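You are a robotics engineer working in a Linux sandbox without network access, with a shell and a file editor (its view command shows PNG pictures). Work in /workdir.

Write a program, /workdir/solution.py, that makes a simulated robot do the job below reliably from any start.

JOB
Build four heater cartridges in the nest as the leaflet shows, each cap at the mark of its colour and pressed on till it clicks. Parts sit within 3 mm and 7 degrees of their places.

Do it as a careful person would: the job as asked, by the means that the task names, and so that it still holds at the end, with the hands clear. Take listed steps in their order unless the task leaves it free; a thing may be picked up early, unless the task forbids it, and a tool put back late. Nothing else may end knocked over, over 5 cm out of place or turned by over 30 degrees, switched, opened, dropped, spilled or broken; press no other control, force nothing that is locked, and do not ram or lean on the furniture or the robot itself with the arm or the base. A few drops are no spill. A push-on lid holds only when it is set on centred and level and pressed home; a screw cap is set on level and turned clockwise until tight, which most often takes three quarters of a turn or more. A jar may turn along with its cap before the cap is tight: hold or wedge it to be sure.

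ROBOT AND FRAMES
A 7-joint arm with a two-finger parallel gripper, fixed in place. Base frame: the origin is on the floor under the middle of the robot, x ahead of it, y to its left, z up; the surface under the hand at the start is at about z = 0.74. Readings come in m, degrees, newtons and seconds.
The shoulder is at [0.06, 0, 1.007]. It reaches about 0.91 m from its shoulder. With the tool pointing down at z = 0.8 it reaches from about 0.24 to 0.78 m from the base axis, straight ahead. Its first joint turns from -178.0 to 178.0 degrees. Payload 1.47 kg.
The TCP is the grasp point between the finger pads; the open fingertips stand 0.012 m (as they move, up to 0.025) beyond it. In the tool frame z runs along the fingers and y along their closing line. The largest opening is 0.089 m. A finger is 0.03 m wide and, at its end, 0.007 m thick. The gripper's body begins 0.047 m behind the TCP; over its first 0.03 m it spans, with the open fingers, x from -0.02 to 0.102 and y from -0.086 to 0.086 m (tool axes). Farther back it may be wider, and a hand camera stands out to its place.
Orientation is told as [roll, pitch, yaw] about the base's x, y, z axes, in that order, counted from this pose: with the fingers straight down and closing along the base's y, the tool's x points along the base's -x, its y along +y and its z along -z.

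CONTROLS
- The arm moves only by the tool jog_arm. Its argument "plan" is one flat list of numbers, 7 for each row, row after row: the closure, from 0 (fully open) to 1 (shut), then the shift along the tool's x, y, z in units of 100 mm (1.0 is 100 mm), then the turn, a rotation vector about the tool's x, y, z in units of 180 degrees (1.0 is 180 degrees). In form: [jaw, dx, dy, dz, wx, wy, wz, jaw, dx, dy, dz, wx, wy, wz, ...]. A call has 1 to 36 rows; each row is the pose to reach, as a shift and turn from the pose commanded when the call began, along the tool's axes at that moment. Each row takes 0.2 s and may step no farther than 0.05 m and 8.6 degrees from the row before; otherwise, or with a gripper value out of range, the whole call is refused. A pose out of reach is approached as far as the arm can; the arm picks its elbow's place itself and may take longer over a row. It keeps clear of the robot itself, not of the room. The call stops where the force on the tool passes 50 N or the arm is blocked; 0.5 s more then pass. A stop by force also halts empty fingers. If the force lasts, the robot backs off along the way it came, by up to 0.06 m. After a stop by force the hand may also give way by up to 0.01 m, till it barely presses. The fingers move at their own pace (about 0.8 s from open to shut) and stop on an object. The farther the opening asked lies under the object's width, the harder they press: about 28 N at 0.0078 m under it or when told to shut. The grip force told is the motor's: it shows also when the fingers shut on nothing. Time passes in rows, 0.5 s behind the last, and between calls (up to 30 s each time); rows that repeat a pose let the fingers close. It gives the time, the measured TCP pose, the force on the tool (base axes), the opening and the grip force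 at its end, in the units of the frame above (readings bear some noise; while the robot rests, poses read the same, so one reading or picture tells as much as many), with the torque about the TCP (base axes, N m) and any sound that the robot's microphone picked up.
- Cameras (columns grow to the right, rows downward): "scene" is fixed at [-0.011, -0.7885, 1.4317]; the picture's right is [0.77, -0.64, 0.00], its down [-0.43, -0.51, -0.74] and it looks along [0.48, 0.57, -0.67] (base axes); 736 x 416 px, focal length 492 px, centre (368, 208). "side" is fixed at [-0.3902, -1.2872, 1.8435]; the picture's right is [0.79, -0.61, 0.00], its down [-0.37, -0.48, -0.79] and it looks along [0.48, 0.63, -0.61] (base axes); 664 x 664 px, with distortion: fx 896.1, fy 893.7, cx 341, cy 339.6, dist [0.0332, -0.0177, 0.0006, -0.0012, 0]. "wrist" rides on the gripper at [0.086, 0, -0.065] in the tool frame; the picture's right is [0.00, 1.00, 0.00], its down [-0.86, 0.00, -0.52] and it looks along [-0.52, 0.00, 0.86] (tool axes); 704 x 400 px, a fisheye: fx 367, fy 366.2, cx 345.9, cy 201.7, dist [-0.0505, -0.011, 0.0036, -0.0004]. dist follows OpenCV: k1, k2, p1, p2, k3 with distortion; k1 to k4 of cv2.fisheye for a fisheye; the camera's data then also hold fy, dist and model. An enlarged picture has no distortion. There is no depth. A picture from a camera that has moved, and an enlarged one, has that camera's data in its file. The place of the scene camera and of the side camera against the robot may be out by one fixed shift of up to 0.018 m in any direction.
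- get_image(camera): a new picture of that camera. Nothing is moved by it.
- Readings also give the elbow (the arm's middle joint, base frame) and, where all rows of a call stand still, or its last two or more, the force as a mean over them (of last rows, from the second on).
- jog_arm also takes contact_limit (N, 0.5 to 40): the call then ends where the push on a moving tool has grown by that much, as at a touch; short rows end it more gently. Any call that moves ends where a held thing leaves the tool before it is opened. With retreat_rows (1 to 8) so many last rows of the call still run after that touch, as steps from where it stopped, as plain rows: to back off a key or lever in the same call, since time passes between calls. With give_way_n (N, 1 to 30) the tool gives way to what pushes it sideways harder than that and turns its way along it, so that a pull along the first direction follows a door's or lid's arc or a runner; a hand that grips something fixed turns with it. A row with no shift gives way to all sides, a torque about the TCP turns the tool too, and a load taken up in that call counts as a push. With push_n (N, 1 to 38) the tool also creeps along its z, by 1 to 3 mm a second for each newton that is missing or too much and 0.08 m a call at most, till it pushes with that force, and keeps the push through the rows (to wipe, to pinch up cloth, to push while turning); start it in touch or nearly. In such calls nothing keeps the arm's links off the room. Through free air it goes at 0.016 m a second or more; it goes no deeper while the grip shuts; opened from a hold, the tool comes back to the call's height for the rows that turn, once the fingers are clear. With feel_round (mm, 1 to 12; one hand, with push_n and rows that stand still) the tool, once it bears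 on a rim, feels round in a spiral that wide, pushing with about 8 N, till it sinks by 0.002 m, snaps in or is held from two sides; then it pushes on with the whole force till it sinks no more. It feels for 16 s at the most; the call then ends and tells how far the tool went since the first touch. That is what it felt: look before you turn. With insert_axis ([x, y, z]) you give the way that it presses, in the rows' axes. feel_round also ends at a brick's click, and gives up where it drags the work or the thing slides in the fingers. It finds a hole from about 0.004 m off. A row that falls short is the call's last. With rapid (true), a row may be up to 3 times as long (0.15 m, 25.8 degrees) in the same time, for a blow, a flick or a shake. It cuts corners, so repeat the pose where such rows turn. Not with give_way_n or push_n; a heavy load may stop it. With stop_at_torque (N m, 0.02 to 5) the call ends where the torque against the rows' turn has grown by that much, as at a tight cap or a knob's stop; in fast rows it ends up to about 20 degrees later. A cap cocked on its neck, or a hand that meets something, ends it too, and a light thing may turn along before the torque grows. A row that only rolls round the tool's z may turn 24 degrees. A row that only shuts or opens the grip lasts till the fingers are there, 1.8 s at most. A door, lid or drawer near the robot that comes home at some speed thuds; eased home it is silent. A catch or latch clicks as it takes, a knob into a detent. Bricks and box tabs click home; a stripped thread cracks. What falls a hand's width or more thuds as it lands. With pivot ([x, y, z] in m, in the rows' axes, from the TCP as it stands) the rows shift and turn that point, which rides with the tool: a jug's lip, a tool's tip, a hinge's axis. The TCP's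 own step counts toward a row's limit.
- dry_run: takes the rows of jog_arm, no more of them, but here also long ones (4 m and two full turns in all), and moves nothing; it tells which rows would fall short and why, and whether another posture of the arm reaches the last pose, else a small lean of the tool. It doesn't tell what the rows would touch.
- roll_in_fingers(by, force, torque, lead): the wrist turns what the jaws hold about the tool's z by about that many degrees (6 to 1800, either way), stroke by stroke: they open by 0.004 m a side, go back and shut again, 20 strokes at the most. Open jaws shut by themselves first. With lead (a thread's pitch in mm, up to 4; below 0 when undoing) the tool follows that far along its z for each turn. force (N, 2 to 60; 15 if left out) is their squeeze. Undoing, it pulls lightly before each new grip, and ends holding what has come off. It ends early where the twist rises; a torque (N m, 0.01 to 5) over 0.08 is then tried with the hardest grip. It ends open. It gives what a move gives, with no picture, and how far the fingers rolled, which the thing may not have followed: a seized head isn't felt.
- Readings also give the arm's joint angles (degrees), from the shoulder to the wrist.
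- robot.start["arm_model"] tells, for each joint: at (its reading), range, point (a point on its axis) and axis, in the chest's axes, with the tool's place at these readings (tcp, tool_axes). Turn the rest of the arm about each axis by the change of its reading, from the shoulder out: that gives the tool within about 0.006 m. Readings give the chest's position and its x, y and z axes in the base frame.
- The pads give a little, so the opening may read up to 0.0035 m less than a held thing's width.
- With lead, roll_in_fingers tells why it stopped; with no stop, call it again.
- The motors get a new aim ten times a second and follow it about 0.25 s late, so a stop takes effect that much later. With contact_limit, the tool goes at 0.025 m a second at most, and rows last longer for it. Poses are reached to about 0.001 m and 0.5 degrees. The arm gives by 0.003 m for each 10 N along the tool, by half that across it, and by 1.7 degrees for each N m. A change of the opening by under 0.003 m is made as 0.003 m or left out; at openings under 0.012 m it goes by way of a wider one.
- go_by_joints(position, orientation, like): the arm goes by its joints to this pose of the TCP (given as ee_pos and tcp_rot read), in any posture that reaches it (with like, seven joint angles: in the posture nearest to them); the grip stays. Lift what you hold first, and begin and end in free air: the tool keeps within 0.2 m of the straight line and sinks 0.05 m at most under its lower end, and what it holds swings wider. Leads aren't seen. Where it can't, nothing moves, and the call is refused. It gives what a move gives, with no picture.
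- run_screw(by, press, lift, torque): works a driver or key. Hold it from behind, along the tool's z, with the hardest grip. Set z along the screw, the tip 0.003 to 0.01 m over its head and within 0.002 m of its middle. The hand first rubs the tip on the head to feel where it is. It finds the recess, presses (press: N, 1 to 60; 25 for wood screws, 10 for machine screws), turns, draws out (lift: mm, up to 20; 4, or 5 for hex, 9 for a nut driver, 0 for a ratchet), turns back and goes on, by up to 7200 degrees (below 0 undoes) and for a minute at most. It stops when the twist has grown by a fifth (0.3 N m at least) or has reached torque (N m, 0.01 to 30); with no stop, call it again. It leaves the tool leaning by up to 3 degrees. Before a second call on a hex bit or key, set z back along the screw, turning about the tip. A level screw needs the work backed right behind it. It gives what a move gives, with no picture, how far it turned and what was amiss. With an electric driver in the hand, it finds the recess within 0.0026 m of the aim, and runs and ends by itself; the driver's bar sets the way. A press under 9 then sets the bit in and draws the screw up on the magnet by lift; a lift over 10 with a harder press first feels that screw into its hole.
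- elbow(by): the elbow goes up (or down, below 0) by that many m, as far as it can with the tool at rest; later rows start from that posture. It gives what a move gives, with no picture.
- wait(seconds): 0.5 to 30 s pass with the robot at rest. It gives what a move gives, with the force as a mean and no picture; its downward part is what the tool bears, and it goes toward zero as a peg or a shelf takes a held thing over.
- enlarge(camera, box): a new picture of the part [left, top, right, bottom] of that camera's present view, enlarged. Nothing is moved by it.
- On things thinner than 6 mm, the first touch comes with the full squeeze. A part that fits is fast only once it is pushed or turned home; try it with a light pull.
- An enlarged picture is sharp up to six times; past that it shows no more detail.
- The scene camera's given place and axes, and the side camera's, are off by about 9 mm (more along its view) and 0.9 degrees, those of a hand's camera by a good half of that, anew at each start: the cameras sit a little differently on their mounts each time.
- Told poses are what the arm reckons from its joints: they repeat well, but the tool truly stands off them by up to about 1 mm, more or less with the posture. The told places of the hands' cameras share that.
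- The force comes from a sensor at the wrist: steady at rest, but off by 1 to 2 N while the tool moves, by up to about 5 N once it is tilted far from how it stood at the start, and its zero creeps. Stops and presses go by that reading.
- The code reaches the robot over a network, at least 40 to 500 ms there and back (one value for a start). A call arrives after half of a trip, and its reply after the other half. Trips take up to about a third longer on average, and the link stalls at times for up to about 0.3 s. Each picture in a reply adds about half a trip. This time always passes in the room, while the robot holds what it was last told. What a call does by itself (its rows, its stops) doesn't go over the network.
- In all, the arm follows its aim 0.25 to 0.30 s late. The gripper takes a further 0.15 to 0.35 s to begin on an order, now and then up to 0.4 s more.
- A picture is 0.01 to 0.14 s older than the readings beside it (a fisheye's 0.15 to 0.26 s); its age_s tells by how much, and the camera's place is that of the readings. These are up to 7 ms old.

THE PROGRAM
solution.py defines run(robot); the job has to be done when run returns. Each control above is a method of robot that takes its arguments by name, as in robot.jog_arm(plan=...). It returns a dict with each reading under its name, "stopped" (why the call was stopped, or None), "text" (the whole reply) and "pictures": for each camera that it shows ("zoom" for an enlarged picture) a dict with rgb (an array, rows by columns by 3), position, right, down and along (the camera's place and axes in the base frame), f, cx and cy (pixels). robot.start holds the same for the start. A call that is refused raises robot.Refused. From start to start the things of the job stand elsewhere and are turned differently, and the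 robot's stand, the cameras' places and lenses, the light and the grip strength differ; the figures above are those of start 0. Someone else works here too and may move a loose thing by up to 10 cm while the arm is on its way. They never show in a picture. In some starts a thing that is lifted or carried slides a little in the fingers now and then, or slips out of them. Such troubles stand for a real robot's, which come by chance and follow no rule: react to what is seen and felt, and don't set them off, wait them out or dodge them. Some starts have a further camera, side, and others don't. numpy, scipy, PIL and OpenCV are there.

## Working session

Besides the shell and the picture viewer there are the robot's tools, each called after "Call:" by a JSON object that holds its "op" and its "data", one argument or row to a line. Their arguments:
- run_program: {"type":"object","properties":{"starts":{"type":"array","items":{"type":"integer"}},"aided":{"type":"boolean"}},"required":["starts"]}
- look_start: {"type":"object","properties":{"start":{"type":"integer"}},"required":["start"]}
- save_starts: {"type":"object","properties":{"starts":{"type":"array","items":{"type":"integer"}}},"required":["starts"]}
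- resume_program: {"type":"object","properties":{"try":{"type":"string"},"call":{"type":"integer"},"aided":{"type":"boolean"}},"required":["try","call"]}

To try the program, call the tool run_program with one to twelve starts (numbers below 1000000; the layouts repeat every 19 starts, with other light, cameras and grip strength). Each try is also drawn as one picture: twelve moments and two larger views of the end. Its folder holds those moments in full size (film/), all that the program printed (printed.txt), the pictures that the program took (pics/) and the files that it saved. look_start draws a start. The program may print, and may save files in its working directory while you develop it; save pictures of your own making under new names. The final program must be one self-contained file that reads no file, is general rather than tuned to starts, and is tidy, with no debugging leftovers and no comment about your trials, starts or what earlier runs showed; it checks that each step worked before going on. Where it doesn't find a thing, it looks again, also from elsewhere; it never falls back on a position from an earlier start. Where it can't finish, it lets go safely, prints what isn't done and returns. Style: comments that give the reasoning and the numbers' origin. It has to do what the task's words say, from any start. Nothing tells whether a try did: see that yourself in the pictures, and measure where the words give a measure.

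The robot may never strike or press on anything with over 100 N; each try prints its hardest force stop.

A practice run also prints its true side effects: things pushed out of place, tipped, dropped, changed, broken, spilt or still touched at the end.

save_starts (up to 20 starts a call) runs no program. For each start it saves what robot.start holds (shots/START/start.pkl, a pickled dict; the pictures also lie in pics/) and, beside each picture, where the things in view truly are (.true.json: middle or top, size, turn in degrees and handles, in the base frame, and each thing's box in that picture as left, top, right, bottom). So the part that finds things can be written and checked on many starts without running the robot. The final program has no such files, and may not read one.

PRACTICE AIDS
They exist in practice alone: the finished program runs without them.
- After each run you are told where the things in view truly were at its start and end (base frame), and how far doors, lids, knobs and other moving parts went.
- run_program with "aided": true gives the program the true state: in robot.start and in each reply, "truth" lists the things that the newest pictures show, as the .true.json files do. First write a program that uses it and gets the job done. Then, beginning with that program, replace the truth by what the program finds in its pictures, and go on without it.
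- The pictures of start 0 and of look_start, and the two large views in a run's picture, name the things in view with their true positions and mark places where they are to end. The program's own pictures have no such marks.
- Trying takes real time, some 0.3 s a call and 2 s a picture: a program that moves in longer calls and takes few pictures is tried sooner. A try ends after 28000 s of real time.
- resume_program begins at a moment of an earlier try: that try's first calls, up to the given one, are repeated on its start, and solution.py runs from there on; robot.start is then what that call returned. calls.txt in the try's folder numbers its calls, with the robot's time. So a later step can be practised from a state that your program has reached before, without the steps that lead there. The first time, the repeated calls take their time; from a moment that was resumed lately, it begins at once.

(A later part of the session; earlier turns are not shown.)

```bash
cd /workdir && cat dev/p1_parts.py dev/p2_arm.py
```

```text
"""Builds four heater cartridges in the nest, in the leaflet's order: shells,
wicks, heater units, brass contacts, caps.

All seeing is done with the wrist camera. It is first calibrated on the nest's
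colour marks; after that every part is found by fitting its known outline to
the edges in a picture: where it lies, again in the fingers, and once more in
its place. Lengths are in m and angles in degrees unless a name says otherwise.
"""
import itertools
from dataclasses import dataclass, replace
from functools import cached_property, lru_cache

import cv2
import numpy as np
from scipy import ndimage
from scipy.optimize import least_squares
from scipy.spatial.transform import Rotation

MM = 0.001
X, Y, UP = np.eye(3)

# ---------------------------------------------------------------------------
# The things of the job. Sizes were measured in calibrated, enlarged pictures.
# ---------------------------------------------------------------------------
BENCH = 0.74                   # as the task tells it; the calibration measures it anew
NEST_HEIGHT = 30 * MM          # the nest's top over the bench
MARK_RISE = 0.6 * MM           # the colour marks are stuck on top of that
MARK_SIDES = np.array([15, 33]) * MM
MARK_AREA = MARK_SIDES.prod()
PITCH = 58 * MM                # from bore to bore
BORE_BEHIND_MARK = 30 * MM
NEST_HALF_LENGTH = 120 * MM
NEST_TABS = 9 * MM             # the height of the screwed-down tabs at its ends
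NEST_FRONT, NEST_BACK = -42 * MM, 30 * MM      # its long sides, from the bores
TRAY_FLOOR, TRAY_RIM = 4 * MM, 16 * MM
BOX_HEIGHT = 0.12
HUES = {"red": 0, "yellow": 23, "green": 65, "blue": 112}    # OpenCV's 0..180


@dataclass(frozen=True)
class Shape:
    """A turned part. Its sizes are in mm along the axis, from its lower end."""
    name: str
    rings: tuple        # (place, radius) of each circular edge
    barrels: tuple      # (from, to, radius) of each cylinder
    mark: float = 0     # the place on the axis that stands for the part's position
    seat: float = 0     # how high the mark is over the nest's top when built in
    grips: tuple = ()   # (place that the fingers take, how far they reach past it, its width); the usual one first
    squeeze: float = 0  # how far under that width they are told to close
    push: float = 0     # the force in N at which lowering it into its place is broken off
    rise: float = 90    # the axis's elevation when the part lies ready
    toppled: float = 0  # and when it lies on its side
    hollow: float = 0   # the radius of the hole that one can see through
    white: bool = False     # whether its edges can vanish in a burnt-out picture
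    squash: float = 1   # the share of its width that the jaws leave a soft part

    @property
    def below(self):
        """From the mark down to the lower end."""
        return self.mark * MM

    @property
    def to_middle(self):
        """From the mark down to the middle."""
        return self.below - max(barrel[1] for barrel in self.barrels) * MM / 2

    @property
    def radius(self):
        return max(barrel[2] for barrel in self.barrels) * MM

    @cached_property
    def profile(self):
        """Places at most 2 mm apart along the axis, counted from the mark, and the part's radius at each."""
        places, radii = np.array([(place, radius) for low, high, radius in self.barrels
                                  for place in np.linspace(low, high, int((high - low) / 2) + 2)] + [*self.rings]).T
        return (places - self.mark) * MM, radii * MM

    def over_lowest(self, rise):
        """How high the mark is over the lowest point, with the axis at this elevation."""
        places, radii = self.profile
        return np.max(radii * np.cos(np.radians(rise)) - places * np.sin(np.radians(rise)))

    def spine(self, p, axis):
        """Points along the axis of a part in this pose, and its radius at each."""
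        return p + np.outer(self.profile[0], axis), self.profile[1]


# 8 mm under the width is the full grip; the wick is soft and so gets about 5 N.
# A shell may be pushed over its bore's chamfer, while unit and contact would swivel in the fingers.
SHELL = Shape("shell", rings=((62, 14.5), (62, 13.5), (0.4, 14.6)), barrels=((0, 62, 14.5),),
              mark=62, seat=38, grips=((53, 9, 29), (31, 9, 29), (9, 9, 29)), squeeze=8, push=13,
              hollow=13.2, white=True)
WICK = Shape("wick", rings=((44, 11.2), (43, 12.2), (44, 5.0), (42.8, 3.8), (1, 12.3), (0, 5.0), (1.2, 3.8)),
             barrels=((0, 43, 12.2),), mark=44, seat=22, grips=((37, 8, 24.4), (24, 8, 24.4)), squeeze=7, push=5,
             white=True)
UNIT = Shape("unit", rings=((61.7, 11.7), (60.9, 12.5), (53.9, 12.5), (61.7, 3.2)),
             barrels=((3, 11, 1.6), (11, 42, 3.25), (53.8, 60.9, 12.5), (61.7, 82.3, 0.9), (82.3, 85, 0.55)),
             mark=57.3, seat=36.6, grips=((57.3, 9, 25),), squeeze=8, push=4, rise=12.3, toppled=12.3,
             white=True)
CONTACT = Shape("contact",
                rings=((12, 5.55), (10.8, 6.5), (12, 1.15), (2.4, 10), (0.4, 10), (0, 9.7), (0, 3.25)),
                barrels=((0, 2.4, 10), (2.4, 10.8, 6.45)), mark=12, seat=53,
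                grips=((8.5, 3.7, 13), (1.2, 5, 20)), squeeze=8, push=4, toppled=-22)
CAP = Shape("cap", rings=((17, 15.3), (15.6, 16.7), (17, 7.1), (0.2, 16.8), (0, 15.2)), barrels=((0, 15.6, 16.7),),
            mark=17, seat=47, grips=((10.5, 6.5, 33.4), (5, 6.5, 33.4)), squeeze=8, push=7, hollow=7.1)
STEPS = (SHELL, WICK, UNIT, CONTACT, CAP)
# A bore's chamfered mouth, and the nest's body round it.
BORE = Shape("bore", rings=((0, 16.2),), barrels=((-1, 0, 16.2),))
BLOCK = Shape("block", rings=(), barrels=((-26, 0, 29),), hollow=15.8)
WIRE_END = 28 * MM              # from a unit's mark to the tip of its wire
WIRE_TOP = UNIT.seat * MM + WIRE_END
CAP_PROUD = 5 * MM              # the most that a cap stands over its seat before it is pressed


class Trouble(Exception):
    """A step did not work out; the message says what was seen or felt."""


class GiveUp(Exception):
    """The job can't be finished; the message says why."""


def unit_vector(v):
    return v / np.maximum(np.linalg.norm(v, axis=-1, keepdims=True), 1e-12)


def turn(axis, degrees):
    return Rotation.from_rotvec(unit_vector(np.asarray(axis, float)) * np.radians(degrees)).as_matrix()


def heading(degrees, rise=0.0):
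    """The direction with this azimuth and elevation."""
    a, e = np.radians(degrees), np.radians(rise)
    return np.array([np.cos(a) * np.cos(e), np.sin(a) * np.cos(e), np.sin(e)])


def azimuth(v):
    return np.degrees(np.arctan2(v[1], v[0]))


def angle_between(a, b):
    return np.degrees(np.arccos(np.clip(unit_vector(a) @ unit_vector(b), -1, 1)))


def at_height(p, z):
    return np.array([p[0], p[1], z])


def apart(a, b):
    """Distance as seen from above."""
    return np.linalg.norm((np.asarray(a) - b)[..., :2], axis=-1)


# ---------------------------------------------------------------------------
# The arm and its gripper
# ---------------------------------------------------------------------------
FULL_OPENING = 89 * MM
FINGER_HALF_WIDTH = 15 * MM
FINGERS_DOWN = np.diag([-1.0, 1, -1])      # the tool's axes at roll, pitch and yaw 0


def fingertip(gap):
    """How far the fingertips stand beyond the TCP: they swing on 55 mm links
    (fitted to touches of the bench at five openings)."""
    return 25.1 * MM - 55 * MM + np.sqrt((55 * MM) ** 2 - (gap / 2 - 9.5 * MM) ** 2)


def finger_boxes(gap):
    """Corners, in the tool frame, of each finger's 7 mm blade and the thicker part behind it."""
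    tip, boxes = fingertip(gap), []
    for thickness, front, back in ((7 * MM, 0, 22 * MM), (16 * MM, 22 * MM, 75 * MM)):
        for inner in (gap / 2, -gap / 2 - thickness):
            boxes.append((np.array([-FINGER_HALF_WIDTH, inner, tip - back]),
                          np.array([FINGER_HALF_WIDTH, inner + thickness, tip - front])))
    return boxes


def roll_pitch_yaw(R):
    """The tool's axes as the robot tells them. The yaw is taken out first, so that level fingers are no special case."""
    R = R @ FINGERS_DOWN
    yaw = azimuth(R[:, 0])
    R = turn(UP, -yaw) @ R
    return np.degrees([np.arctan2(-R[1, 2], R[1, 1]), np.arctan2(-R[2, 0], R[0, 0])]).tolist() + [float(yaw)]


def hand_facing(camera_azimuth, lean=0.0):
    """The tool's axes with the fingers down, or leaning toward the camera's side."""
    return turn(UP, camera_azimuth) @ turn(Y, -lean) @ np.diag([1.0, -1, -1])


class Kinematics:
    """The arm's model, worked for many poses at once."""

    def __init__(self, start):
        model = start["arm_model"]
        chest, origin = np.array(start["chest axes"]).T, np.array(start["chest position"])
        self.at, self.limits = np.radians(model["at"]), np.radians(model["range"])
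        self.points = np.array(model["point"]) @ chest.T + origin
        self.axes = unit_vector(np.array(model["axis"]) @ chest.T)
        self.tcp = chest @ model["tcp"] + origin
        self.tool = Rotation.from_matrix(chest @ np.array(model["tool_axes"]).T).as_matrix()
        self.shoulder = self.points[1]
        bends = np.outer(np.linspace(0, 1, 50), np.eye(7)[3])
        self.span = np.linalg.norm(self.forward(bends)[2][:, 5] - self.shoulder, axis=1).max()

    def forward(self, q):
        """The tool's places and axes, and each joint's point and axis."""
        R, shift = np.tile(np.eye(3), (len(q), 1, 1)), np.zeros((len(q), 3))
        points, axes = [], []
        for i, (point, axis) in enumerate(zip(self.points, self.axes)):
            points.append(R @ point + shift)
            axes.append(R @ axis)
            R = R @ Rotation.from_rotvec(np.outer(q[:, i] - self.at[i], axis)).as_matrix()
            shift = points[-1] - R @ point
        return R @ self.tcp + shift, R @ self.tool, np.stack(points, 1), np.stack(axes, 1)

    def solve(self, p, R):
        """For each pose the easiest joint angles with the elbow up, their strain
        (inf: out of reach) and the wrist's place."""
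        postures = [self.descend(p, R, wrist_bend) for wrist_bend in (1.0, -0.8)]
        q, strain, wrist = (np.array(values) for values in zip(*postures))
        easier = np.argmin(strain, axis=0), np.arange(len(p))
        return q[easier], strain[easier], wrist[easier]

    def descend(self, p, R, wrist_bend):
        """Damped least squares from the posture that faces each pose."""
        outward = np.arctan2(*(p - self.shoulder)[:, 1::-1].T)
        facing = np.arctan2(-R[:, 0, 1], R[:, 1, 1]) + np.pi
        q = np.tile([0, 0.3, 0, 1.8, 0, wrist_bend, 0], (len(p), 1))
        q[:, 0], q[:, 6] = outward, ((outward - facing + np.pi) % (2 * np.pi) - np.pi) * (wrist_bend > 0)
        low, high = self.limits.T + np.radians([[6], [-6]])
        for step in range(36):
            now_p, now_R, points, axes = self.forward(q)
            # 0.3 m of miss counts like one radian.
            miss = np.c_[p - now_p, 0.3 * Rotation.from_matrix(R @ now_R.transpose(0, 2, 1)).as_rotvec()]
            J = np.concatenate([np.cross(axes, now_p[:, None] - points), 0.3 * axes], 2)
            elbow_up = np.diag(np.eye(7)[2]) * (2e-3 if step < 28 else 0)
            change = np.linalg.solve(J @ J.transpose(0, 2, 1) + elbow_up + 3e-4 * np.eye(7),
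                                     J @ miss[..., None] - (q @ elbow_up)[..., None])[..., 0]
            change *= 0.4 / np.maximum(np.abs(change).max(1, keepdims=True), 0.4)
            q = np.clip(q + change, low, high)
        wrist = points[:, 5]
        slack = self.span - np.linalg.norm(wrist - self.shoulder, axis=1)
        from_column = apart(wrist, self.shoulder)
        # A pole stands at the rear left of the robot's plate; the arm meets it when the wrist gets behind x = -0.02.
        from_pole = np.where(wrist[:, 1] > 0.3, wrist[:, 0] + 0.02, 1)
        strain = (0.12 * (q[:, [2, 4, 6]] ** 2).sum(1) + 0.5 * (q[:, 5] < 0)
                  + 3 * np.maximum(0, 0.4 - np.minimum(q - low, high - q)).sum(1)
                  + 30 * np.maximum(0, 0.05 - slack) + 20 * np.maximum(0, 0.25 - from_column)
                  + 10 * np.maximum(0, 0.12 - from_pole))
        # The model is good to 6 mm; wrist and column are each about 65 mm in radius.
        reached = (np.linalg.norm(miss, axis=1) < 2 * MM) & (slack > 4 * MM) & (from_column > 0.18) & (from_pole > 0)
        return q, np.where(reached, strain, np.inf), wrist


class Arm:
    """Moves by absolute poses, counted in the frame that the wrist camera is told in."""
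    ROW_SHIFT, ROW_TURN, ROWS = 45 * MM, 8.0, 32      # a little under jog_arm's limits

    def __init__(self, robot):
        self.robot, self.model = robot, Kinematics(robot.start)
        self.reading_offset = np.zeros(3)
        self.clicked = False
        self.read(robot.start)
        self.opening = self.gap

    def read(self, reply):
        self.p = np.array(reply["ee_pos"]) - self.reading_offset
        self.R = Rotation.from_euler("xyz", reply["tcp_rot"], degrees=True).as_matrix() @ FINGERS_DOWN
        self.joints = np.radians(reply["joint angles"])
        self.force = np.array(reply.get("mean force", reply["force"]))
        self.gap, self.grip_force = reply["finger_gap"], reply["grasp_force"]
        self.clicked |= any(word in str(reply.get("heard")) for word in ("snap", "click"))
        return reply["stopped"]

    def agree_with(self, view):
        """The TCP reading and the camera's told place differ by up to 1 mm; aiming goes by the camera."""
        self.reading_offset += self.p - view.tool_p
        self.p, self.R = view.tool_p, view.tool_R

    def rows(self, poses):
        jaw = np.clip(1 - self.opening / FULL_OPENING, 0, 1)
        return [float(x) for p, R in poses for x in
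                (jaw, *((p - self.p) @ self.R / 0.1), *(Rotation.from_matrix(self.R.T @ R).as_rotvec() / np.pi))]

    def line(self, p, R, start):
        """Poses one row apart on the straight way from start to a pose."""
        from_p, from_R = start
        twist = Rotation.from_matrix(from_R.T @ R).as_rotvec()
        count = 1 + int(max(np.linalg.norm(p - from_p) / self.ROW_SHIFT,
                            np.degrees(np.linalg.norm(twist)) / self.ROW_TURN))
        return [(from_p + t * (p - from_p), from_R @ Rotation.from_rotvec(t * twist).as_matrix())
                for t in np.arange(1, count + 1) / count]

    def follow(self, corners, **options):
        """Runs straight from pose to pose; gives the reason if the move was stopped."""
        poses = [(self.p, self.R)]
        for corner in corners:
            poses += self.line(*corner, start=poses[-1])
        for first in range(1, len(poses), self.ROWS):
            some = poses[first:first + self.ROWS]
            if len(self.line(*some[0], start=(self.p, self.R))) > 1:
                return "the arm fell short"
            # The last row is repeated, so that the arm has got there when it is read.
            stopped = self.read(self.robot.jog_arm(plan=self.rows(some + some[-1:]), **options))
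            if stopped:
                return stopped
        return None

    def move(self, p, R=None, **options):
        return self.follow([(p, self.R if R is None else R)], **options)

    def set_opening(self, opening):
        self.opening = opening
        # A soft part that gives way can set off the robot's alarm for a lost part, which ends the call early.
        # The jaws can also overshoot into it; they come back with the next call, and it needs time to follow.
        for _ in range(5):
            stopped = self.read(self.robot.jog_arm(plan=self.rows([(self.p, self.R)] * 3)))
            if not stopped and self.gap > opening - 1.5 * MM:
                break

    def joint_path(self, q, count=14):
        """The tool's places and axes while the joints run evenly to these angles."""
        return self.model.forward(np.linspace(self.joints, q, count))[:2]

    def swing(self, p, R, q, halvings=3):
        """Goes through free air into the posture q. Rows alone would let the elbow wander off."""
        try:
            return self.read(self.robot.go_by_joints(position=(p + self.reading_offset).tolist(),
                                                     orientation=roll_pitch_yaw(R), like=np.degrees(q).tolist()))
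        except self.robot.Refused:
            if not halvings:
                return self.move(p, R)
        # With a part in the fingers the robot refuses long turns, but takes the same way in pieces.
        midway = (self.joints + q) / 2
        (mid_p,), (mid_R,), *_ = self.model.forward(midway[None])
        return self.swing(mid_p, mid_R, midway, halvings - 1) or self.swing(p, R, q, halvings - 1)
```

```bash
cd /workdir && cat dev/p3_view.py dev/p4_nest.py
```

```text
# ---------------------------------------------------------------------------
# Pictures, and the fit of a part's outline to their edges
# ---------------------------------------------------------------------------
# The wrist camera's axes in the tool frame, as the task tells them (columns: right, down, along).
CAMERA_AXES = np.array([[0, 1, 0], [-0.8557, 0, -0.5176], [-0.5176, 0, 0.8557]]).T


class View:
    """A wrist picture, with the camera's place corrected by the calibration."""

    def __init__(self, picture, mount, mount_error, gap):
        """mount is the camera's told place in the tool frame; mount_error the shift and turn to its true one."""
        self.picture, self.rgb, self.gap = picture, picture["rgb"], gap
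        told = np.array([picture["right"], picture["down"], picture["along"]]).T
        self.tool_R = Rotation.from_matrix(told @ CAMERA_AXES.T).as_matrix()
        self.tool_p = picture["position"] - self.tool_R @ mount
        self.edge_maps = {}
        self.in_the_way = []        # parts that are known to hide what lies behind them
        self.correct(mount_error)

    def correct(self, mount_error):
        self.eye = self.picture["position"] + self.tool_R @ mount_error[:3]
        self.axes = self.tool_R @ Rotation.from_rotvec(mount_error[3:]).as_matrix() @ CAMERA_AXES

    def project(self, points):
        """Columns and rows of points, with pixel centres at whole numbers."""
        pic = self.picture
        x, y, z = np.moveaxis((points - self.eye) @ self.axes, -1, 0)
        if pic.get("model") == "fisheye":
            r = np.hypot(x, y) + 1e-12
            t = np.arctan2(r, z)
            scale = t * np.polyval([*pic["dist"][::-1], 1], np.minimum(t, 1.3) ** 2) / r
        else:
            scale = 1 / np.maximum(z, 1e-3)
        return np.stack([pic["cx"] - 0.5 + pic["f"] * scale * x,
                         pic["cy"] - 0.5 + pic.get("fy", pic["f"]) * scale * y], -1)

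    def pixels_per_m(self, point):
        across = unit_vector(np.cross(point - self.eye, self.axes[:, 1])) * MM
        return np.linalg.norm(self.project(point + across) - self.project(point)) / MM

    def sample(self, points, image=None):
        """The picture's values where the points (rows by columns by 3) show."""
        uv = self.project(points).astype(np.float32)
        return cv2.remap(self.rgb if image is None else image, uv[..., 0], uv[..., 1], cv2.INTER_LINEAR)

    def shows(self, points):
        """Whether points lie in the picture and are not behind a finger."""
        uv = self.project(points)
        rows, columns = self.rgb.shape[:2]
        seen = np.all((uv > 2) & (uv < [columns - 3, rows - 3]), axis=-1)
        # The fisheye's image circle ends about 60 degrees off its axis.
        seen &= unit_vector(points - self.eye) @ self.axes[:, 2] > np.cos(np.radians(57))
        start = (self.eye - self.tool_p) @ self.tool_R
        ray = (points - self.eye) @ self.tool_R + 1e-12
        for low, high in finger_boxes(self.gap):
            a, b = (low - start) / ray, (high - start) / ray
            enter, leave = np.minimum(a, b).max(-1), np.maximum(a, b).min(-1)
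            seen &= ~((enter < leave) & (enter < 1) & (leave > 0))
        return seen

    def edges(self, blur):
        """Edge directions as (cos, sin) of the doubled angle, spread over blur pixels, and whether
        an edge could show there at all, which it can't in burnt-out white. All in thousandths.

        Thinned edges count alike whatever their contrast, so that light and
        shadow don't matter; clutter of mixed directions sums to nothing.
        """
        if "thin" not in self.edge_maps:
            # The square root lifts what lies in the hand's shadow.
            image = cv2.GaussianBlur(np.sqrt(self.rgb.astype(np.float32) + 4), (0, 0), 1.0)
            gx, gy = (cv2.Sobel(image, cv2.CV_32F, *order) for order in ((1, 0), (0, 1)))
            xx, yy, xy = (gx * gx).sum(2), (gy * gy).sum(2), (gx * gy).sum(2)
            direction = np.dstack([xx - yy, 2 * xy])
            strength = np.sqrt(np.linalg.norm(direction, axis=2))
            normal = 0.5 * np.arctan2(2 * xy, xx - yy)
            rows, columns = np.indices(strength.shape, np.float32)
            ridge = np.ones(strength.shape, bool)
            for side in (-1, 1):
                ridge &= strength >= cv2.remap(strength, columns + side * np.cos(normal),
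                                               rows + side * np.sin(normal), cv2.INTER_LINEAR)
            grain = np.median(strength) + 0.02
            weight = ridge * np.clip((strength / grain - 2) / 4, 0, 1)
            self.edge_maps["thin"] = (unit_vector(direction) * weight[..., None]).astype(np.float32)
        step = max(0, round(2 * np.log2(blur)))
        if step not in self.edge_maps:
            sigma = 2 ** (step / 2)
            spread = cv2.GaussianBlur(self.edge_maps["thin"], (0, 0), sigma) * (2.5 * sigma)
            unburnt = (cv2.blur(self.rgb, (3, 3)).min(2) < 246).astype(np.uint8)
            unburnt = cv2.dilate(unburnt, np.ones((2 * round(sigma) + 1,) * 2))
            self.edge_maps[step] = (1000 * np.dstack([spread, unburnt])).astype(np.int16)
        return self.edge_maps[step]

    def leave_out(self, parts):
        """Wipes out all edges on these parts and 1.5 mm round them, so that they can't pass for another's."""
        self.edges(1)
        self.edge_maps = {"thin": self.edge_maps["thin"]}
        for part in parts:
            circle = np.array([heading(a)[:2] for a in range(0, 360, 15)]) @ np.array(across(part.pose.axis))
            for point, radius in zip(*part.shape.spine(part.pose.p, part.pose.axis)):
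                pixels = self.project(point + (radius + 1.5 * MM) * circle)
                cv2.fillConvexPoly(self.edge_maps["thin"], pixels.astype(np.int32), 0)

    def busy(self):
        """How much edge there is round each pixel that does not run in one direction."""
        if "busy" not in self.edge_maps:
            self.edges(1)
            thin = self.edge_maps["thin"]
            self.edge_maps["busy"] = (cv2.GaussianBlur(np.linalg.norm(thin, axis=2), (0, 0), 8)
                                      - np.linalg.norm(cv2.GaussianBlur(thin, (0, 0), 8), axis=2))
        return self.edge_maps["busy"]


class Outline:
    """The edges that a shape shows in one view when it is near a given pose."""

    def __init__(self, shape, view, p, axis, spacing):
        self.view, self.least_shown = view, 500 if shape.white else 1000
        frame = self.frames(p[None], axis[None])[0]
        eye = frame @ (view.eye - p) / MM + [0, 0, shape.mark]
        points, tangents = [], []
        for place, radius in shape.rings:
            a = np.linspace(0, 2 * np.pi, max(12, int(2 * np.pi * radius * MM / spacing)), endpoint=False)
            points.append(np.c_[radius * np.cos(a), radius * np.sin(a), 0 * a + place])
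            tangents.append(np.c_[-np.sin(a), np.cos(a), 0 * a])
        for low, high, radius in shape.barrels:
            if eye[0] > 1.5 * radius:
                cos = radius / eye[0]
                length = (high - low) * MM * eye[0] / np.linalg.norm(eye - [0, 0, high])
                s = np.linspace(low, high, int(length / spacing) + 3)[1:-1]
                for sin in (np.sqrt(1 - cos ** 2), -np.sqrt(1 - cos ** 2)):
                    points.append(np.c_[0 * s + radius * cos, 0 * s + radius * sin, s])
                    tangents.append(np.tile(UP, (len(s), 1)))
        points, tangents = np.vstack(points), np.vstack(tangents)
        open_to_view = ~self.hidden(shape, points, eye)
        jaws = frame @ view.tool_R[:, 1]
        squash = np.eye(3) - (1 - shape.squash) * np.outer(jaws, jaws)
        local = (points[open_to_view] - [0, 0, shape.mark]) * MM @ squash
        world = p + local @ frame
        seen = view.shows(world)
        for other in view.in_the_way:
            axes = self.frames(other.pose.p[None], other.pose.axis[None])[0]
            seen &= ~self.hidden(other.shape, *((spot - other.pose.p) @ axes.T / MM + [0, 0, other.shape.mark]
                                                for spot in (world, view.eye)))
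        self.share = seen.mean() if seen.size else 0
        self.local = local[seen]
        along = view.project(world[seen] + 0.1 * MM * tangents[open_to_view][seen] @ squash @ frame) \
            - view.project(world[seen])
        doubled = 2 * np.arctan2(along[:, 1], along[:, 0]) + np.pi
        self.normals = np.c_[np.cos(doubled), np.sin(doubled)].astype(np.float32)
        self.weights = np.ones(len(doubled), np.float32)
        self.scale = view.pixels_per_m(p)

    @staticmethod
    def hidden(shape, points, eye):
        """Whether a shape's barrels stand between these points and the eye, all in mm in its frame."""
        ray = eye - points
        ray[:, 2] += 1e-9
        nearest = -(points[:, :2] * ray[:, :2]).sum(1) / ((ray[:, :2] ** 2).sum(1) + 1e-9)
        hidden = np.zeros(len(points), bool)
        for low, high, radius in shape.barrels:
            # Shrunk a little, so that a barrel doesn't hide the edges on its own skin.
            ends = (np.array([[low + 0.5], [high - 0.5]]) - points[:, 2]) / ray[:, 2]
            first, last = np.maximum(ends.min(0), 0), ends.max(0)
            t = np.array([np.clip(nearest, first, np.maximum(first, last)), first, last])
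            off_axis = np.linalg.norm(points[:, :2] + t[..., None] * ray[:, :2], axis=2)
            hidden |= (first < last) & (off_axis[0] < radius - 0.2) & (off_axis.max(0) >= shape.hollow)
        return hidden

    def frames(self, p, axis):
        """Rows: toward the eye, sideways, along the axis."""
        side = unit_vector(np.cross(axis, self.view.eye - p + 1e-9))
        return np.stack(np.broadcast_arrays(np.cross(side, axis), side, axis), 1)

    def balance(self):
        """Gives less weight to the outline's main direction, so that straight clutter doesn't pass for it."""
        main = self.normals.mean(0) if len(self.normals) else np.zeros(2)
        self.weights = 1 - self.normals @ unit_vector(main) * min(1.3 * np.linalg.norm(main), 0.75)
        return self

    def match(self, p, axis, blur):
        """For each pose, the share of the outline that lies on an edge running its way.
        Up to half of a white part's outline is excused where the picture is burnt out."""
        if self.share < 0.25:
            return np.zeros(len(p))
        points = p[:, None] + self.local @ self.frames(p, axis)
        cos, sin, unburnt = np.moveaxis(self.view.sample(points, self.view.edges(blur * self.scale)), -1, 0)
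        hits = np.clip(cos * self.normals[:, 0] + sin * self.normals[:, 1], -300, 1000)
        return hits @ self.weights / np.maximum(unburnt @ self.weights, self.least_shown * self.weights.sum())


@dataclass
class Pose:
    """Where a part's mark is, which way its top points, and how well that fits."""
    p: np.ndarray
    axis: np.ndarray
    fit: float = 0.0

    def end_for_end(self, shape):
        return Pose(self.p - 2 * shape.to_middle * self.axis, -self.axis, self.fit)


def refine(shape, views, pose, shifts, tips=(), reach=1.5 * MM):
    """The best pose near this one, free to shift along and to tip toward the given directions.

    A random search that narrows from reach down to the picture's sharpness.
    """
    random = np.random.default_rng(0)
    p, axis = pose.p, pose.axis
    lever = max(shape.below / 2, shape.radius)
    moves = np.array([np.r_[d, 0, 0, 0] for d in shifts] + [np.r_[0, 0, 0, d] / lever for d in tips])
    spread = np.eye(len(moves)) * reach ** 2
    finest = max(0.12 * MM, 0.7 / views[0].pixels_per_m(p))
    for blur in np.geomspace(max(reach / 2, finest), finest, 2 + int(np.log2(max(reach / finest / 3, 1)))):
        outlines = [Outline(shape, view, p, axis, max(2 * blur, 0.8 * MM)) for view in views]
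        for _ in range(4):
            draws = random.multivariate_normal(np.zeros(len(moves)), spread, 60 * len(moves))
            draws[0] = 0
            steps = draws @ moves
            ps, axes = p + steps[:, :3], unit_vector(axis + steps[:, 3:])
            scores = np.mean([outline.match(ps, axes, blur) for outline in outlines], axis=0)
            best = np.argsort(-scores)[:len(draws) // 10]
            p, axis = ps[best[:4]].mean(0), unit_vector(axes[best[:4]].mean(0))
            spread = 0.3 * spread + 0.7 * (draws[best].T @ draws[best]) / len(best) \
                + np.eye(len(moves)) * (blur / 8) ** 2
    fits = [outline.match(p[None], axis[None], 0.2 * MM)[0] for outline in outlines]
    return Pose(p, axis, float(np.mean(fits)))


def search(shape, views, guesses, shifts, reach, step=1.0 * MM, keep=3):
    """The few best poses on a grid of shifts round each guess, for refine to start from."""
    ticks = np.arange(-int(reach / step), int(reach / step) + 1) * step
    grid = np.stack(np.meshgrid(*[ticks] * len(shifts)), -1).reshape(-1, len(shifts))
    grid = grid[np.linalg.norm(grid, axis=1) <= reach * 1.01] @ np.array(shifts)
    found = []
    for guess in guesses:
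        outlines = [Outline(shape, view, guess.p, guess.axis, max(1.2 * step, 2 * MM)).balance() for view in views]
        scores = np.mean([outline.match(guess.p + grid, guess.axis[None], 0.6 * step) for outline in outlines], 0)
        for _ in range(keep):
            i = np.argmax(scores)
            found.append(Pose(guess.p + grid[i], guess.axis, scores[i]))
            scores[np.linalg.norm(grid - grid[i], axis=1) < 2.5 * step] = -1
    return sorted(found, key=lambda pose: -pose.fit)[:keep]


def across(axis):
    """Two directions square to the axis, the first of them level."""
    level = unit_vector(np.cross(axis, UP)) if abs(axis[2]) < 0.999 else X
    return level, np.cross(axis, level)


def best_fit(shape, views, starts, shifts=(X, Y, UP), tipping=True, reach=1.5 * MM):
    return max((refine(shape, views, start, shifts, across(start.axis) if tipping else (), reach)
                for start in starts), key=lambda pose: pose.fit)


def any_pose(shape, views, middle):
    """The best pose with the shape's middle near this point, whichever way it points. Each view
    is searched alone, as that needs no height; the other then tells how far along the sight it is."""
    step, starts = max(shape.radius / 5, 2 * MM), []
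    # A pose that shows few edges is easily matched, so each range of elevations gets its own trials.
    for rises in ((-90, -75, -60), (-45, -30, -15), (0, 15, 30, 45), (60, 75), (90,)):
        axes = [heading(a, rise) for rise in rises for a in np.arange(0, 360, 14 / (np.cos(np.radians(rise)) + 0.01))]
        guesses = [Pose(middle + shape.to_middle * axis, axis) for axis in axes]
        found = [search(shape, views, [rough], [unit_vector(view.eye - rough.p)], 50 * MM, 2 * MM, keep=1)[0]
                 for view in views for rough in search(shape, [view], guesses, (X, Y), 11 * step, step, keep=4)]
        starts += sorted(found, key=lambda pose: -pose.fit)[:3]
    return best_fit(shape, views, starts, reach=4 * MM)


# ---------------------------------------------------------------------------
# The nest's colour marks, and the calibration of the camera on them
# ---------------------------------------------------------------------------
class Nest:
    """The nest, from the middle of its row of bores: back leads away from the robot, along to the right."""

    def __init__(self, middle, back, colours):
        self.middle, self.back, self.along = middle, back, np.cross(back, UP)
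        self.bench = middle[2] - NEST_HEIGHT
        self.bores = {colour: middle + (i - 1.5) * PITCH * self.along for i, colour in enumerate(colours)}
        self.marks = {colour: bore - BORE_BEHIND_MARK * back + MARK_RISE * UP
                      for colour, bore in self.bores.items()}

    def point(self, along, back, height):
        return at_height(self.middle + along * self.along + back * self.back, self.bench + height)


def level_grid(centre, along, half_sizes, cell):
    """Points on a level rectangle: columns run along the given direction, rows to its left."""
    u, v = (np.arange(-half, half, cell) for half in half_sizes)
    return centre + u[None, :, None] * along + v[:, None, None] * np.cross(UP, along)


def hue_distance(hue, colour):
    return np.abs((hue.astype(int) - HUES[colour] + 90) % 180 - 90)


def colour_patches(view, grid, colour):
    """The middles of patches that have this colour and a mark's size."""
    cell = np.linalg.norm(grid[0, 1] - grid[0, 0])
    image = view.sample(grid)
    hue, saturation, _ = cv2.split(cv2.cvtColor(cv2.GaussianBlur(image, (0, 0), 1), cv2.COLOR_RGB2HSV))
    found = []
    # Exposure decides how saturated a mark looks, so several levels are tried.
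    for level in (140, 110, 80, 55):
        mask = (hue_distance(hue, colour) < 20) & (saturation > level)
        count, labels, stats, _ = cv2.connectedComponentsWithStats(mask.astype(np.uint8))
        for i in np.flatnonzero(np.abs(stats[:, 4] * cell ** 2 / MARK_AREA - 1) < 0.35):
            patch = labels == i
            sides = np.sqrt(12 * np.linalg.eigvalsh(np.cov(grid[patch][:, :2].T)))
            middle = grid[patch].mean(0)
            if (np.all(np.abs(sides - MARK_SIDES) < 4.5 * MM) and view.shows(grid[patch]).all()
                    and all(apart(middle, other) > 10 * MM for other in found)):
                found.append(middle)
    return found


def find_nest(view):
    """The nest, roughly, if the view shows the four marks in a row at the bores' pitch."""
    grid = level_grid(at_height(view.eye, BENCH + NEST_HEIGHT), X, (0.45, 0.45), 1 * MM)
    patches = [colour_patches(view, grid, colour) for colour in HUES]
    for four in itertools.product(*patches):
        marks, middle = dict(zip(HUES, four)), np.mean(four, axis=0)
        back = unit_vector(np.cross(UP, np.linalg.svd(four - middle)[2][0]))
        back *= np.sign(back @ middle)
        colours = sorted(marks, key=lambda colour: marks[colour] @ np.cross(back, UP))
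        nest = Nest(middle + BORE_BEHIND_MARK * back, back, colours)
        if all(apart(marks[colour], nest.marks[colour]) < 7 * MM for colour in marks):
            return nest
    return None


def mark_pixel(view, guess, along, colour):
    """Where a mark's middle is in the picture, to a fraction of a pixel."""
    near = colour_patches(view, level_grid(guess, along, (50 * MM, 40 * MM), 0.5 * MM), colour)
    if not near:
        return None
    grid = level_grid(near[0], along, MARK_SIDES[::-1] / 2 + 4 * MM, 0.25 * MM)
    image = view.sample(grid).astype(float)
    chroma = image - image.mean(2, keepdims=True)
    inside = np.median(chroma[32:-32, 32:-32], axis=(0, 1))
    around = np.median(np.r_[chroma[0], chroma[-1], chroma[:, 0], chroma[:, -1]], axis=0)
    share = (chroma - around) @ (inside - around) / np.sum((inside - around) ** 2)
    weight = np.clip(2 * share - 0.5, 0, 1)[..., None]
    return view.project((grid * weight).sum((0, 1)) / weight.sum())


def calibrate(views, nest):
    """The camera's mount error and the nest's place that agree best with the marks in all views."""
    mount_error = np.zeros(6)
    for _ in range(3):
        seen = [(view, colour, mark_pixel(view, place, nest.along, colour))
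                for view in views for colour, place in nest.marks.items()]
        seen = [sighting for sighting in seen if sighting[2] is not None]
        if len(seen) < 24:
            raise Trouble("the nest's marks show in too few pictures to calibrate the camera")

        def misses(x):
            for view in views:
                view.correct(x[:6])
            marks = Nest(x[6:9], heading(np.degrees(x[9])), list(nest.marks)).marks
            return np.concatenate([view.project(marks[colour]) - pixel for view, colour, pixel in seen])

        start = np.r_[mount_error, nest.middle, np.radians(azimuth(nest.back))]
        x = least_squares(misses, start, loss="soft_l1", f_scale=0.4, x_scale=MM).x
        scatter = np.median(np.abs(misses(x)))
        mount_error, nest = x[:6], Nest(x[6:9], heading(np.degrees(x[9])), list(nest.marks))
    if scatter > 1.0:
        raise Trouble(f"the camera's calibration leaves {scatter:.1f} pixels of scatter")
    return mount_error, nest
```

```bash
cd /workdir && cat dev/p5_bench.py
```

```text
# ---------------------------------------------------------------------------
# The bench as seen from above: what stands how high, and where the parts lie
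# ---------------------------------------------------------------------------
CELL = 2 * MM
HEIGHT_DOUBT = 12 * MM      # 2 mm of error in each of two views whose sights meet at 20 degrees


def disc(radius):
    size = 2 * round(radius / CELL) + 1
    return cv2.getStructuringElement(cv2.MORPH_ELLIPSE, (size, size))


def tidy(mask, operation, radius):
    return cv2.morphologyEx(mask.astype(np.uint8), operation, disc(radius)) > 0


def log_colours(view):
    return np.log(cv2.GaussianBlur(view.rgb, (0, 0), 1).astype(np.float32) + 8)


def surface_kinds(view, mat_colour):
    """For each pixel: bench mat, blue tray, dark grey, pale. Colours count against
    the mat's, which takes out the light's strength and cast."""
    red, green, blue = np.moveaxis(log_colours(view) - mat_colour, -1, 0)
    tray = (blue - green > 0.25) | ((blue > 0.42) & (red - blue < 0.12))
    mat = (np.abs(red - green + 0.06) < 0.22) & (np.abs(blue - green) < 0.12) & (green < 0.4) & (green > -0.8)
    grey = ~mat & (green < 0.05) & (red - blue < 0.45)
    pale = (red > 0.55) & (red - blue > 0.12) & (red - blue < 0.8)
    return np.dstack([tidy(mat, cv2.MORPH_OPEN, 2 * CELL), tray, grey, pale]).astype(np.float32)


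def shows_from_above(view, points):
    return view.shows(points) & (unit_vector(view.eye - points)[..., 2] > 0.6)


def tray_outline(blue):
    """The convex outline of a tray's blue cells, cut to the smallest rectangle that leaves
    out only what is narrower than 50 mm: a blue cap beside it is no piece of the tray."""
    cells, boxes = np.argwhere(blue)[:, ::-1], []
    for angle in range(90):
        inside, area = True, 1
        for place in (cells @ turn(UP, angle)[:2, :2]).T:
            strips = ((place - place.min()) / 2).astype(int)        # two cells wide
            wide = np.flatnonzero(np.bincount(strips) > 2 * 50 * MM / CELL)
            inside &= (strips >= wide.min(initial=strips.max())) & (strips <= wide.max(initial=0))
            area *= np.ptp(place[inside]) if inside.any() else np.inf
        boxes.append((area, inside))
    return cv2.convexHull(cells[min(boxes, key=lambda box: box[0])[1]].astype(np.int32))


class Survey:
    """A map of the bench round the nest, made from a few wide pictures."""

    def __init__(self, views, nest, first=None):
        """first is the survey of the bench before anything was touched."""
        self.views, self.nest, self.first = views, nest, first or self
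        self.grid = level_grid(nest.point(0.04, 0.03, 0), nest.along, (0.62, 0.4), CELL)
        along, back = ((self.grid - nest.middle) @ direction for direction in (nest.along, nest.back))
        near = level_grid(nest.point(0, 0, 0), nest.along, (0.15, 0.15), 5 * MM)
        mat_colour = np.median(np.vstack([view.sample(near, log_colours(view))[view.shows(near)]
                                          for view in views]), axis=0)
        self.layers = [np.dstack([surface_kinds(view, mat_colour), view.busy()]) for view in views]
        self.levels = {}
        mat, blue, grey, pale, _ = self.level(0)
        # What stands up hides the mat behind it in some views, so a few sights of it are enough.
        self.mat = mat > 0.12
        self.trays = np.zeros(mat.shape, np.uint8)
        for outline in cv2.findContours(tidy(blue > 0.55, cv2.MORPH_OPEN, 3 * MM).astype(np.uint8),
                                        cv2.RETR_EXTERNAL, cv2.CHAIN_APPROX_SIMPLE)[0]:
            if cv2.contourArea(cv2.convexHull(outline)) * CELL ** 2 > 0.015:
                filled = cv2.fillPoly(np.zeros_like(self.trays), [outline], 1)
                cv2.fillConvexPoly(self.trays, tray_outline(filled), 1)
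        self.trays = self.trays > 0
        # Anything wider than a part: the floor before the bench, a dark bar as high as
        # the nest, and behind them the cardboard boxes and the pale leaflet.
        others = tidy(~self.mat & ~self.trays, cv2.MORPH_OPEN, 12 * MM)
        if first:
            # What has turned up since is a stray part, unless it covers twice as much as a lying shell.
            new = ndimage.label(tidy(others & ~first.others, cv2.MORPH_OPEN, 4 * MM))[0]
            others &= first.others | (new > 0) & (np.bincount(new.ravel())[new] * CELL ** 2 > 0.004)
        self.others = others
        self.floor = others & (back < -0.1)
        self.tall = tidy(others & (back > 0.07) & (grey < 0.5), cv2.MORPH_OPEN, 12 * MM)
        self.tall = ndimage.binary_fill_holes(tidy(self.tall, cv2.MORPH_CLOSE, 20 * MM))
        # The leaflet leans back: 0.26 m up within 0.08 m.
        leaflet = cv2.dilate(np.minimum(0.02 + 3.3 * CELL * np.cumsum(self.tall, 0), 0.27), np.ones((1, 21)))
        in_nest = (np.abs(along) < NEST_HALF_LENGTH) & (back > NEST_FRONT) & (back < NEST_BACK)
        bar = tidy(others & (grey > 0.5), cv2.MORPH_OPEN, 12 * MM)
        bar = cv2.dilate(bar.astype(np.uint8), np.ones((9, 9))) & ~self.mat & ~self.trays & ~self.floor
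        mostly_pale = ndimage.uniform_filter(self.tall * (pale - 0.6), 41) > 0
        tabs = (np.abs(along) < NEST_HALF_LENGTH + 22 * MM) & (np.abs(back + 6 * MM) < 14 * MM)
        self.heights = np.full(mat.shape, nest.bench, np.float32)
        for place, height in ((tabs, NEST_TABS), (self.trays, TRAY_RIM),
                              (tidy(self.trays, cv2.MORPH_ERODE, 20 * MM), TRAY_FLOOR),
                              (in_nest | (bar > 0), NEST_HEIGHT), (self.tall, BOX_HEIGHT),
                              (self.tall & mostly_pale, leaflet)):
            self.heights[place] = (nest.bench + height * place)[place]

    def level(self, height):
        """The share of the views that show each kind of surface at this height, and how busy it is."""
        step = round(height / (6 * MM))
        if step not in self.levels:
            grid = (self.grid + step * 6 * MM * UP)[::2, ::2]
            total, count = 0, 1e-3
            for view, layers in zip(self.views, self.layers):
                shown = shows_from_above(view, grid)[..., None]
                total, count = total + shown * view.sample(grid, layers), count + shown
            rows, columns = np.indices(self.grid.shape[:2], np.float32) / 2
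            self.levels[step] = np.moveaxis(cv2.remap((total / count).astype(np.float32), columns, rows,
                                                      cv2.INTER_LINEAR, borderMode=cv2.BORDER_REPLICATE), -1, 0)
        return self.levels[step]

    def cells(self, points):
        """Rows and columns of the map under these points."""
        offset = (points - self.grid[0, 0]) / CELL
        return tuple(np.clip(np.rint(offset @ direction).astype(int), 0, size - 1)
                     for direction, size in zip((self.nest.back, self.nest.along), self.heights.shape))

    def room_over(self, floor, height):
        """Where a thing could be at this height over ground that is about as high as the floor."""
        lowest, highest = (extreme(self.heights, 13) - self.nest.bench
                           for extreme in (ndimage.minimum_filter, ndimage.maximum_filter))
        return ~self.tall & ~self.floor & (lowest < floor + height) & (highest > floor - TRAY_RIM)

    def newcomers(self):
        """Places where something has turned up since the first survey, which had about the same views."""
        found, near = [], np.ones((3, 3))
        for floor in (0, NEST_HEIGHT):
            grid, total, count = self.grid + (floor + 10 * MM) * UP, 0, 1e-3
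            for view, earlier, layers in zip(self.views, self.first.views, self.layers):
                shown = shows_from_above(view, grid) & earlier.shows(grid)
                now, then = (each.sample(grid, log_colours(each)) for each in (view, earlier))
                then += np.median((now - then)[shown], axis=0)
                # Grain changes a colour by a few percent. Bare ground is where a part has gone.
                changed = np.maximum(now - cv2.dilate(then, near), cv2.erode(then, near) - now).max(2) > 0.15
                mat, blue, _, _, busy = np.moveaxis(view.sample(grid, layers), -1, 0)
                total, count = total + (shown & changed & ((mat + blue < 0.5) | (busy > 0.03))), count + shown
            share = ndimage.gaussian_filter(total / count, 5 * MM / CELL) * self.room_over(floor, 10 * MM)
            peaks = (share == ndimage.maximum_filter(share, 21)) & (share > 0.25) & (count > 2)
            found += zip(share[peaks], grid[peaks])
        return [spot for _, spot in sorted(found, key=lambda pair: -pair[0])]

    def spots(self, floor, height, upright):
        """Places over such a floor where edges of many directions meet in all views, as at a small part."""
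        mat, blue, grey, _, busy = self.level(floor + height)
        room = self.room_over(floor, height)
        if not upright:
            # A lying part takes many more trials, so only what differs from its ground is tried.
            ground = mat + grey * (self.heights > self.nest.bench + 0.02) + blue * self.trays * (busy < 0.06)
            room &= tidy(ground < 0.45, cv2.MORPH_DILATE, 4 * MM)
        busy = busy * room
        return self.grid[(busy == ndimage.maximum_filter(busy, 13)) & (busy > 0.025)] + (floor + height) * UP

    def best_views(self, point):
        """The three nearest views that show all round the point."""
        around = point + 25 * MM * np.array([X, -X, Y, -Y])
        views = [view for view in self.views if view.shows(around).all()]
        return sorted(views, key=lambda view: np.linalg.norm(view.eye - point))[:3]

    def clearance(self, shape, pose, extreme):
        """How high a part in this pose is over the ground, whose steps are only known to 6 mm."""
        points, radii = shape.spine(pose.p, pose.axis)
        ground = extreme(np.where(self.floor, 0, self.heights), 7)[self.cells(points)]
        return (points[:, 2] - radii * np.linalg.norm(pose.axis[:2]) - ground).min()

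    def rests(self, shape, pose):
        """Whether a part in this pose would lie on something, neither in it nor in the air."""
        return (self.clearance(shape, pose, ndimage.minimum_filter) > -HEIGHT_DOUBT
                and self.clearance(shape, pose, ndimage.maximum_filter) < HEIGHT_DOUBT)

    def settled(self, shape, pose):
        """The pose set down on the ground, if it is about there."""
        drop = self.clearance(shape, pose, ndimage.minimum_filter)
        return replace(pose, p=pose.p - drop * UP) if abs(drop) < HEIGHT_DOUBT else pose

    def find(self, shape, rises, floors, taken, least_fit):
        """The poses of a shape at about these elevations that the views agree on best."""
        rough = []
        for rise, floor in itertools.product(rises, floors):
            upright = abs(rise) == 90
            axes = [np.sign(rise) * UP] if upright else [heading(a, rise) for a in range(0, 360, 15)]
            for spot in self.spots(floor, shape.over_lowest(rise), upright):
                views = self.best_views(spot)
                if len(views) > 1 and not any(part.covers(spot) for part in taken):
                    guesses = [Pose(spot, axis) for axis in axes]
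                    starts = search(shape, views[:2], guesses, (X, Y), 16 * MM, 2.5 * MM, keep=2 - upright)
                    rough += [(start, views, upright) for start in starts]
        found, tried = [], []
        for start, views, upright in sorted(rough, key=lambda trial: -trial[0].fit):
            # At most three trials to a place, so that one thing doesn't use them all up.
            if len(tried) < 20 + 4 * len(rises) and sum(apart(start.p, p) < 20 * MM for p in tried) < 3:
                tried.append(start.p)
                pose = best_fit(shape, views, [start], tipping=not upright, reach=3 * MM)
                if pose.fit > least_fit and self.rests(shape, pose):
                    colour = cap_colour(views[0], pose) if shape is CAP else ""
                    found.append(Part(shape, self.settled(shape, pose), colour))
        distinct = []
        for part in sorted(found, key=lambda part: -part.pose.fit):
            if not any(other.covers(part.middle) for other in distinct + taken):
                distinct.append(part)
        return distinct

    def ready_parts(self, shape, taken):
        """Parts that lie as they were laid out. True ones fit by 0.4 to 0.8 in these wide views."""
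        rises = (90, -90) if shape in (CAP, CONTACT) else [shape.rise]
        return self.find(shape, rises, [TRAY_FLOOR / 2], taken, 0.35)

    def suspects(self, shape, taken):
        """What might be a part in any other pose: toppled, upside down, leaning or on the nest."""
        rises = (90, shape.toppled, *((-20, 25, 37, 48, 60) if shape is UNIT else (25, -90)))
        return self.find(shape, rises, (TRAY_FLOOR / 2, NEST_HEIGHT), taken, 0.2)

    def slim(self):
        """Frees the memory that only the search for parts needs."""
        self.layers = self.levels = None
        for view in self.views:
            view.edge_maps.clear()


@dataclass(eq=False)
class Part:
    shape: Shape
    pose: Pose
    colour: str = ""

    @property
    def middle(self):
        return self.pose.p - self.shape.to_middle * self.pose.axis

    @property
    def upright(self):
        return self.pose.axis[2] > 0.99

    def covers(self, point):
        points, radii = self.shape.spine(self.pose.p, self.pose.axis)
        return bool(np.any(apart(points, point) < radii + 6 * MM))


def looks_open(view, pose):
    """Whether a shell shows its open end, whose inside is less than half as bright as its rim.
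    In glare the rim can't get brighter than white, so a tenth less has to do."""
    circle = np.array([heading(a)[:2] for a in range(0, 360, 5)]) @ np.array(across(pose.axis))
    inside, rim = (np.median(view.sample(points).mean(2)[view.shows(points)])
                   for points in (pose.p + np.reshape(radii, (-1, 1, 1)) * MM * circle for radii in ((3, 7, 11), 14)))
    print(f"    open? {inside:.0f} {rim:.0f}") #DEV
    return inside < 0.9 * rim


def cap_colour(view, pose):
    """By the hue of the cap's body, halfway between its hole and its edge as the camera sees it."""
    side = unit_vector(np.cross(pose.axis, view.eye - pose.p))
    points = np.array([[pose.p - depth * MM * pose.axis + aside * MM * side
                        for depth in (2, 4, 6) for aside in (-12, -11, -10, 10, 11, 12)]])
    colour = np.median(view.sample(points), axis=1, keepdims=True).astype(np.uint8)
    hue = cv2.cvtColor(colour, cv2.COLOR_RGB2HSV)[0, 0, 0]
    return min(HUES, key=lambda name: hue_distance(hue, name))
```

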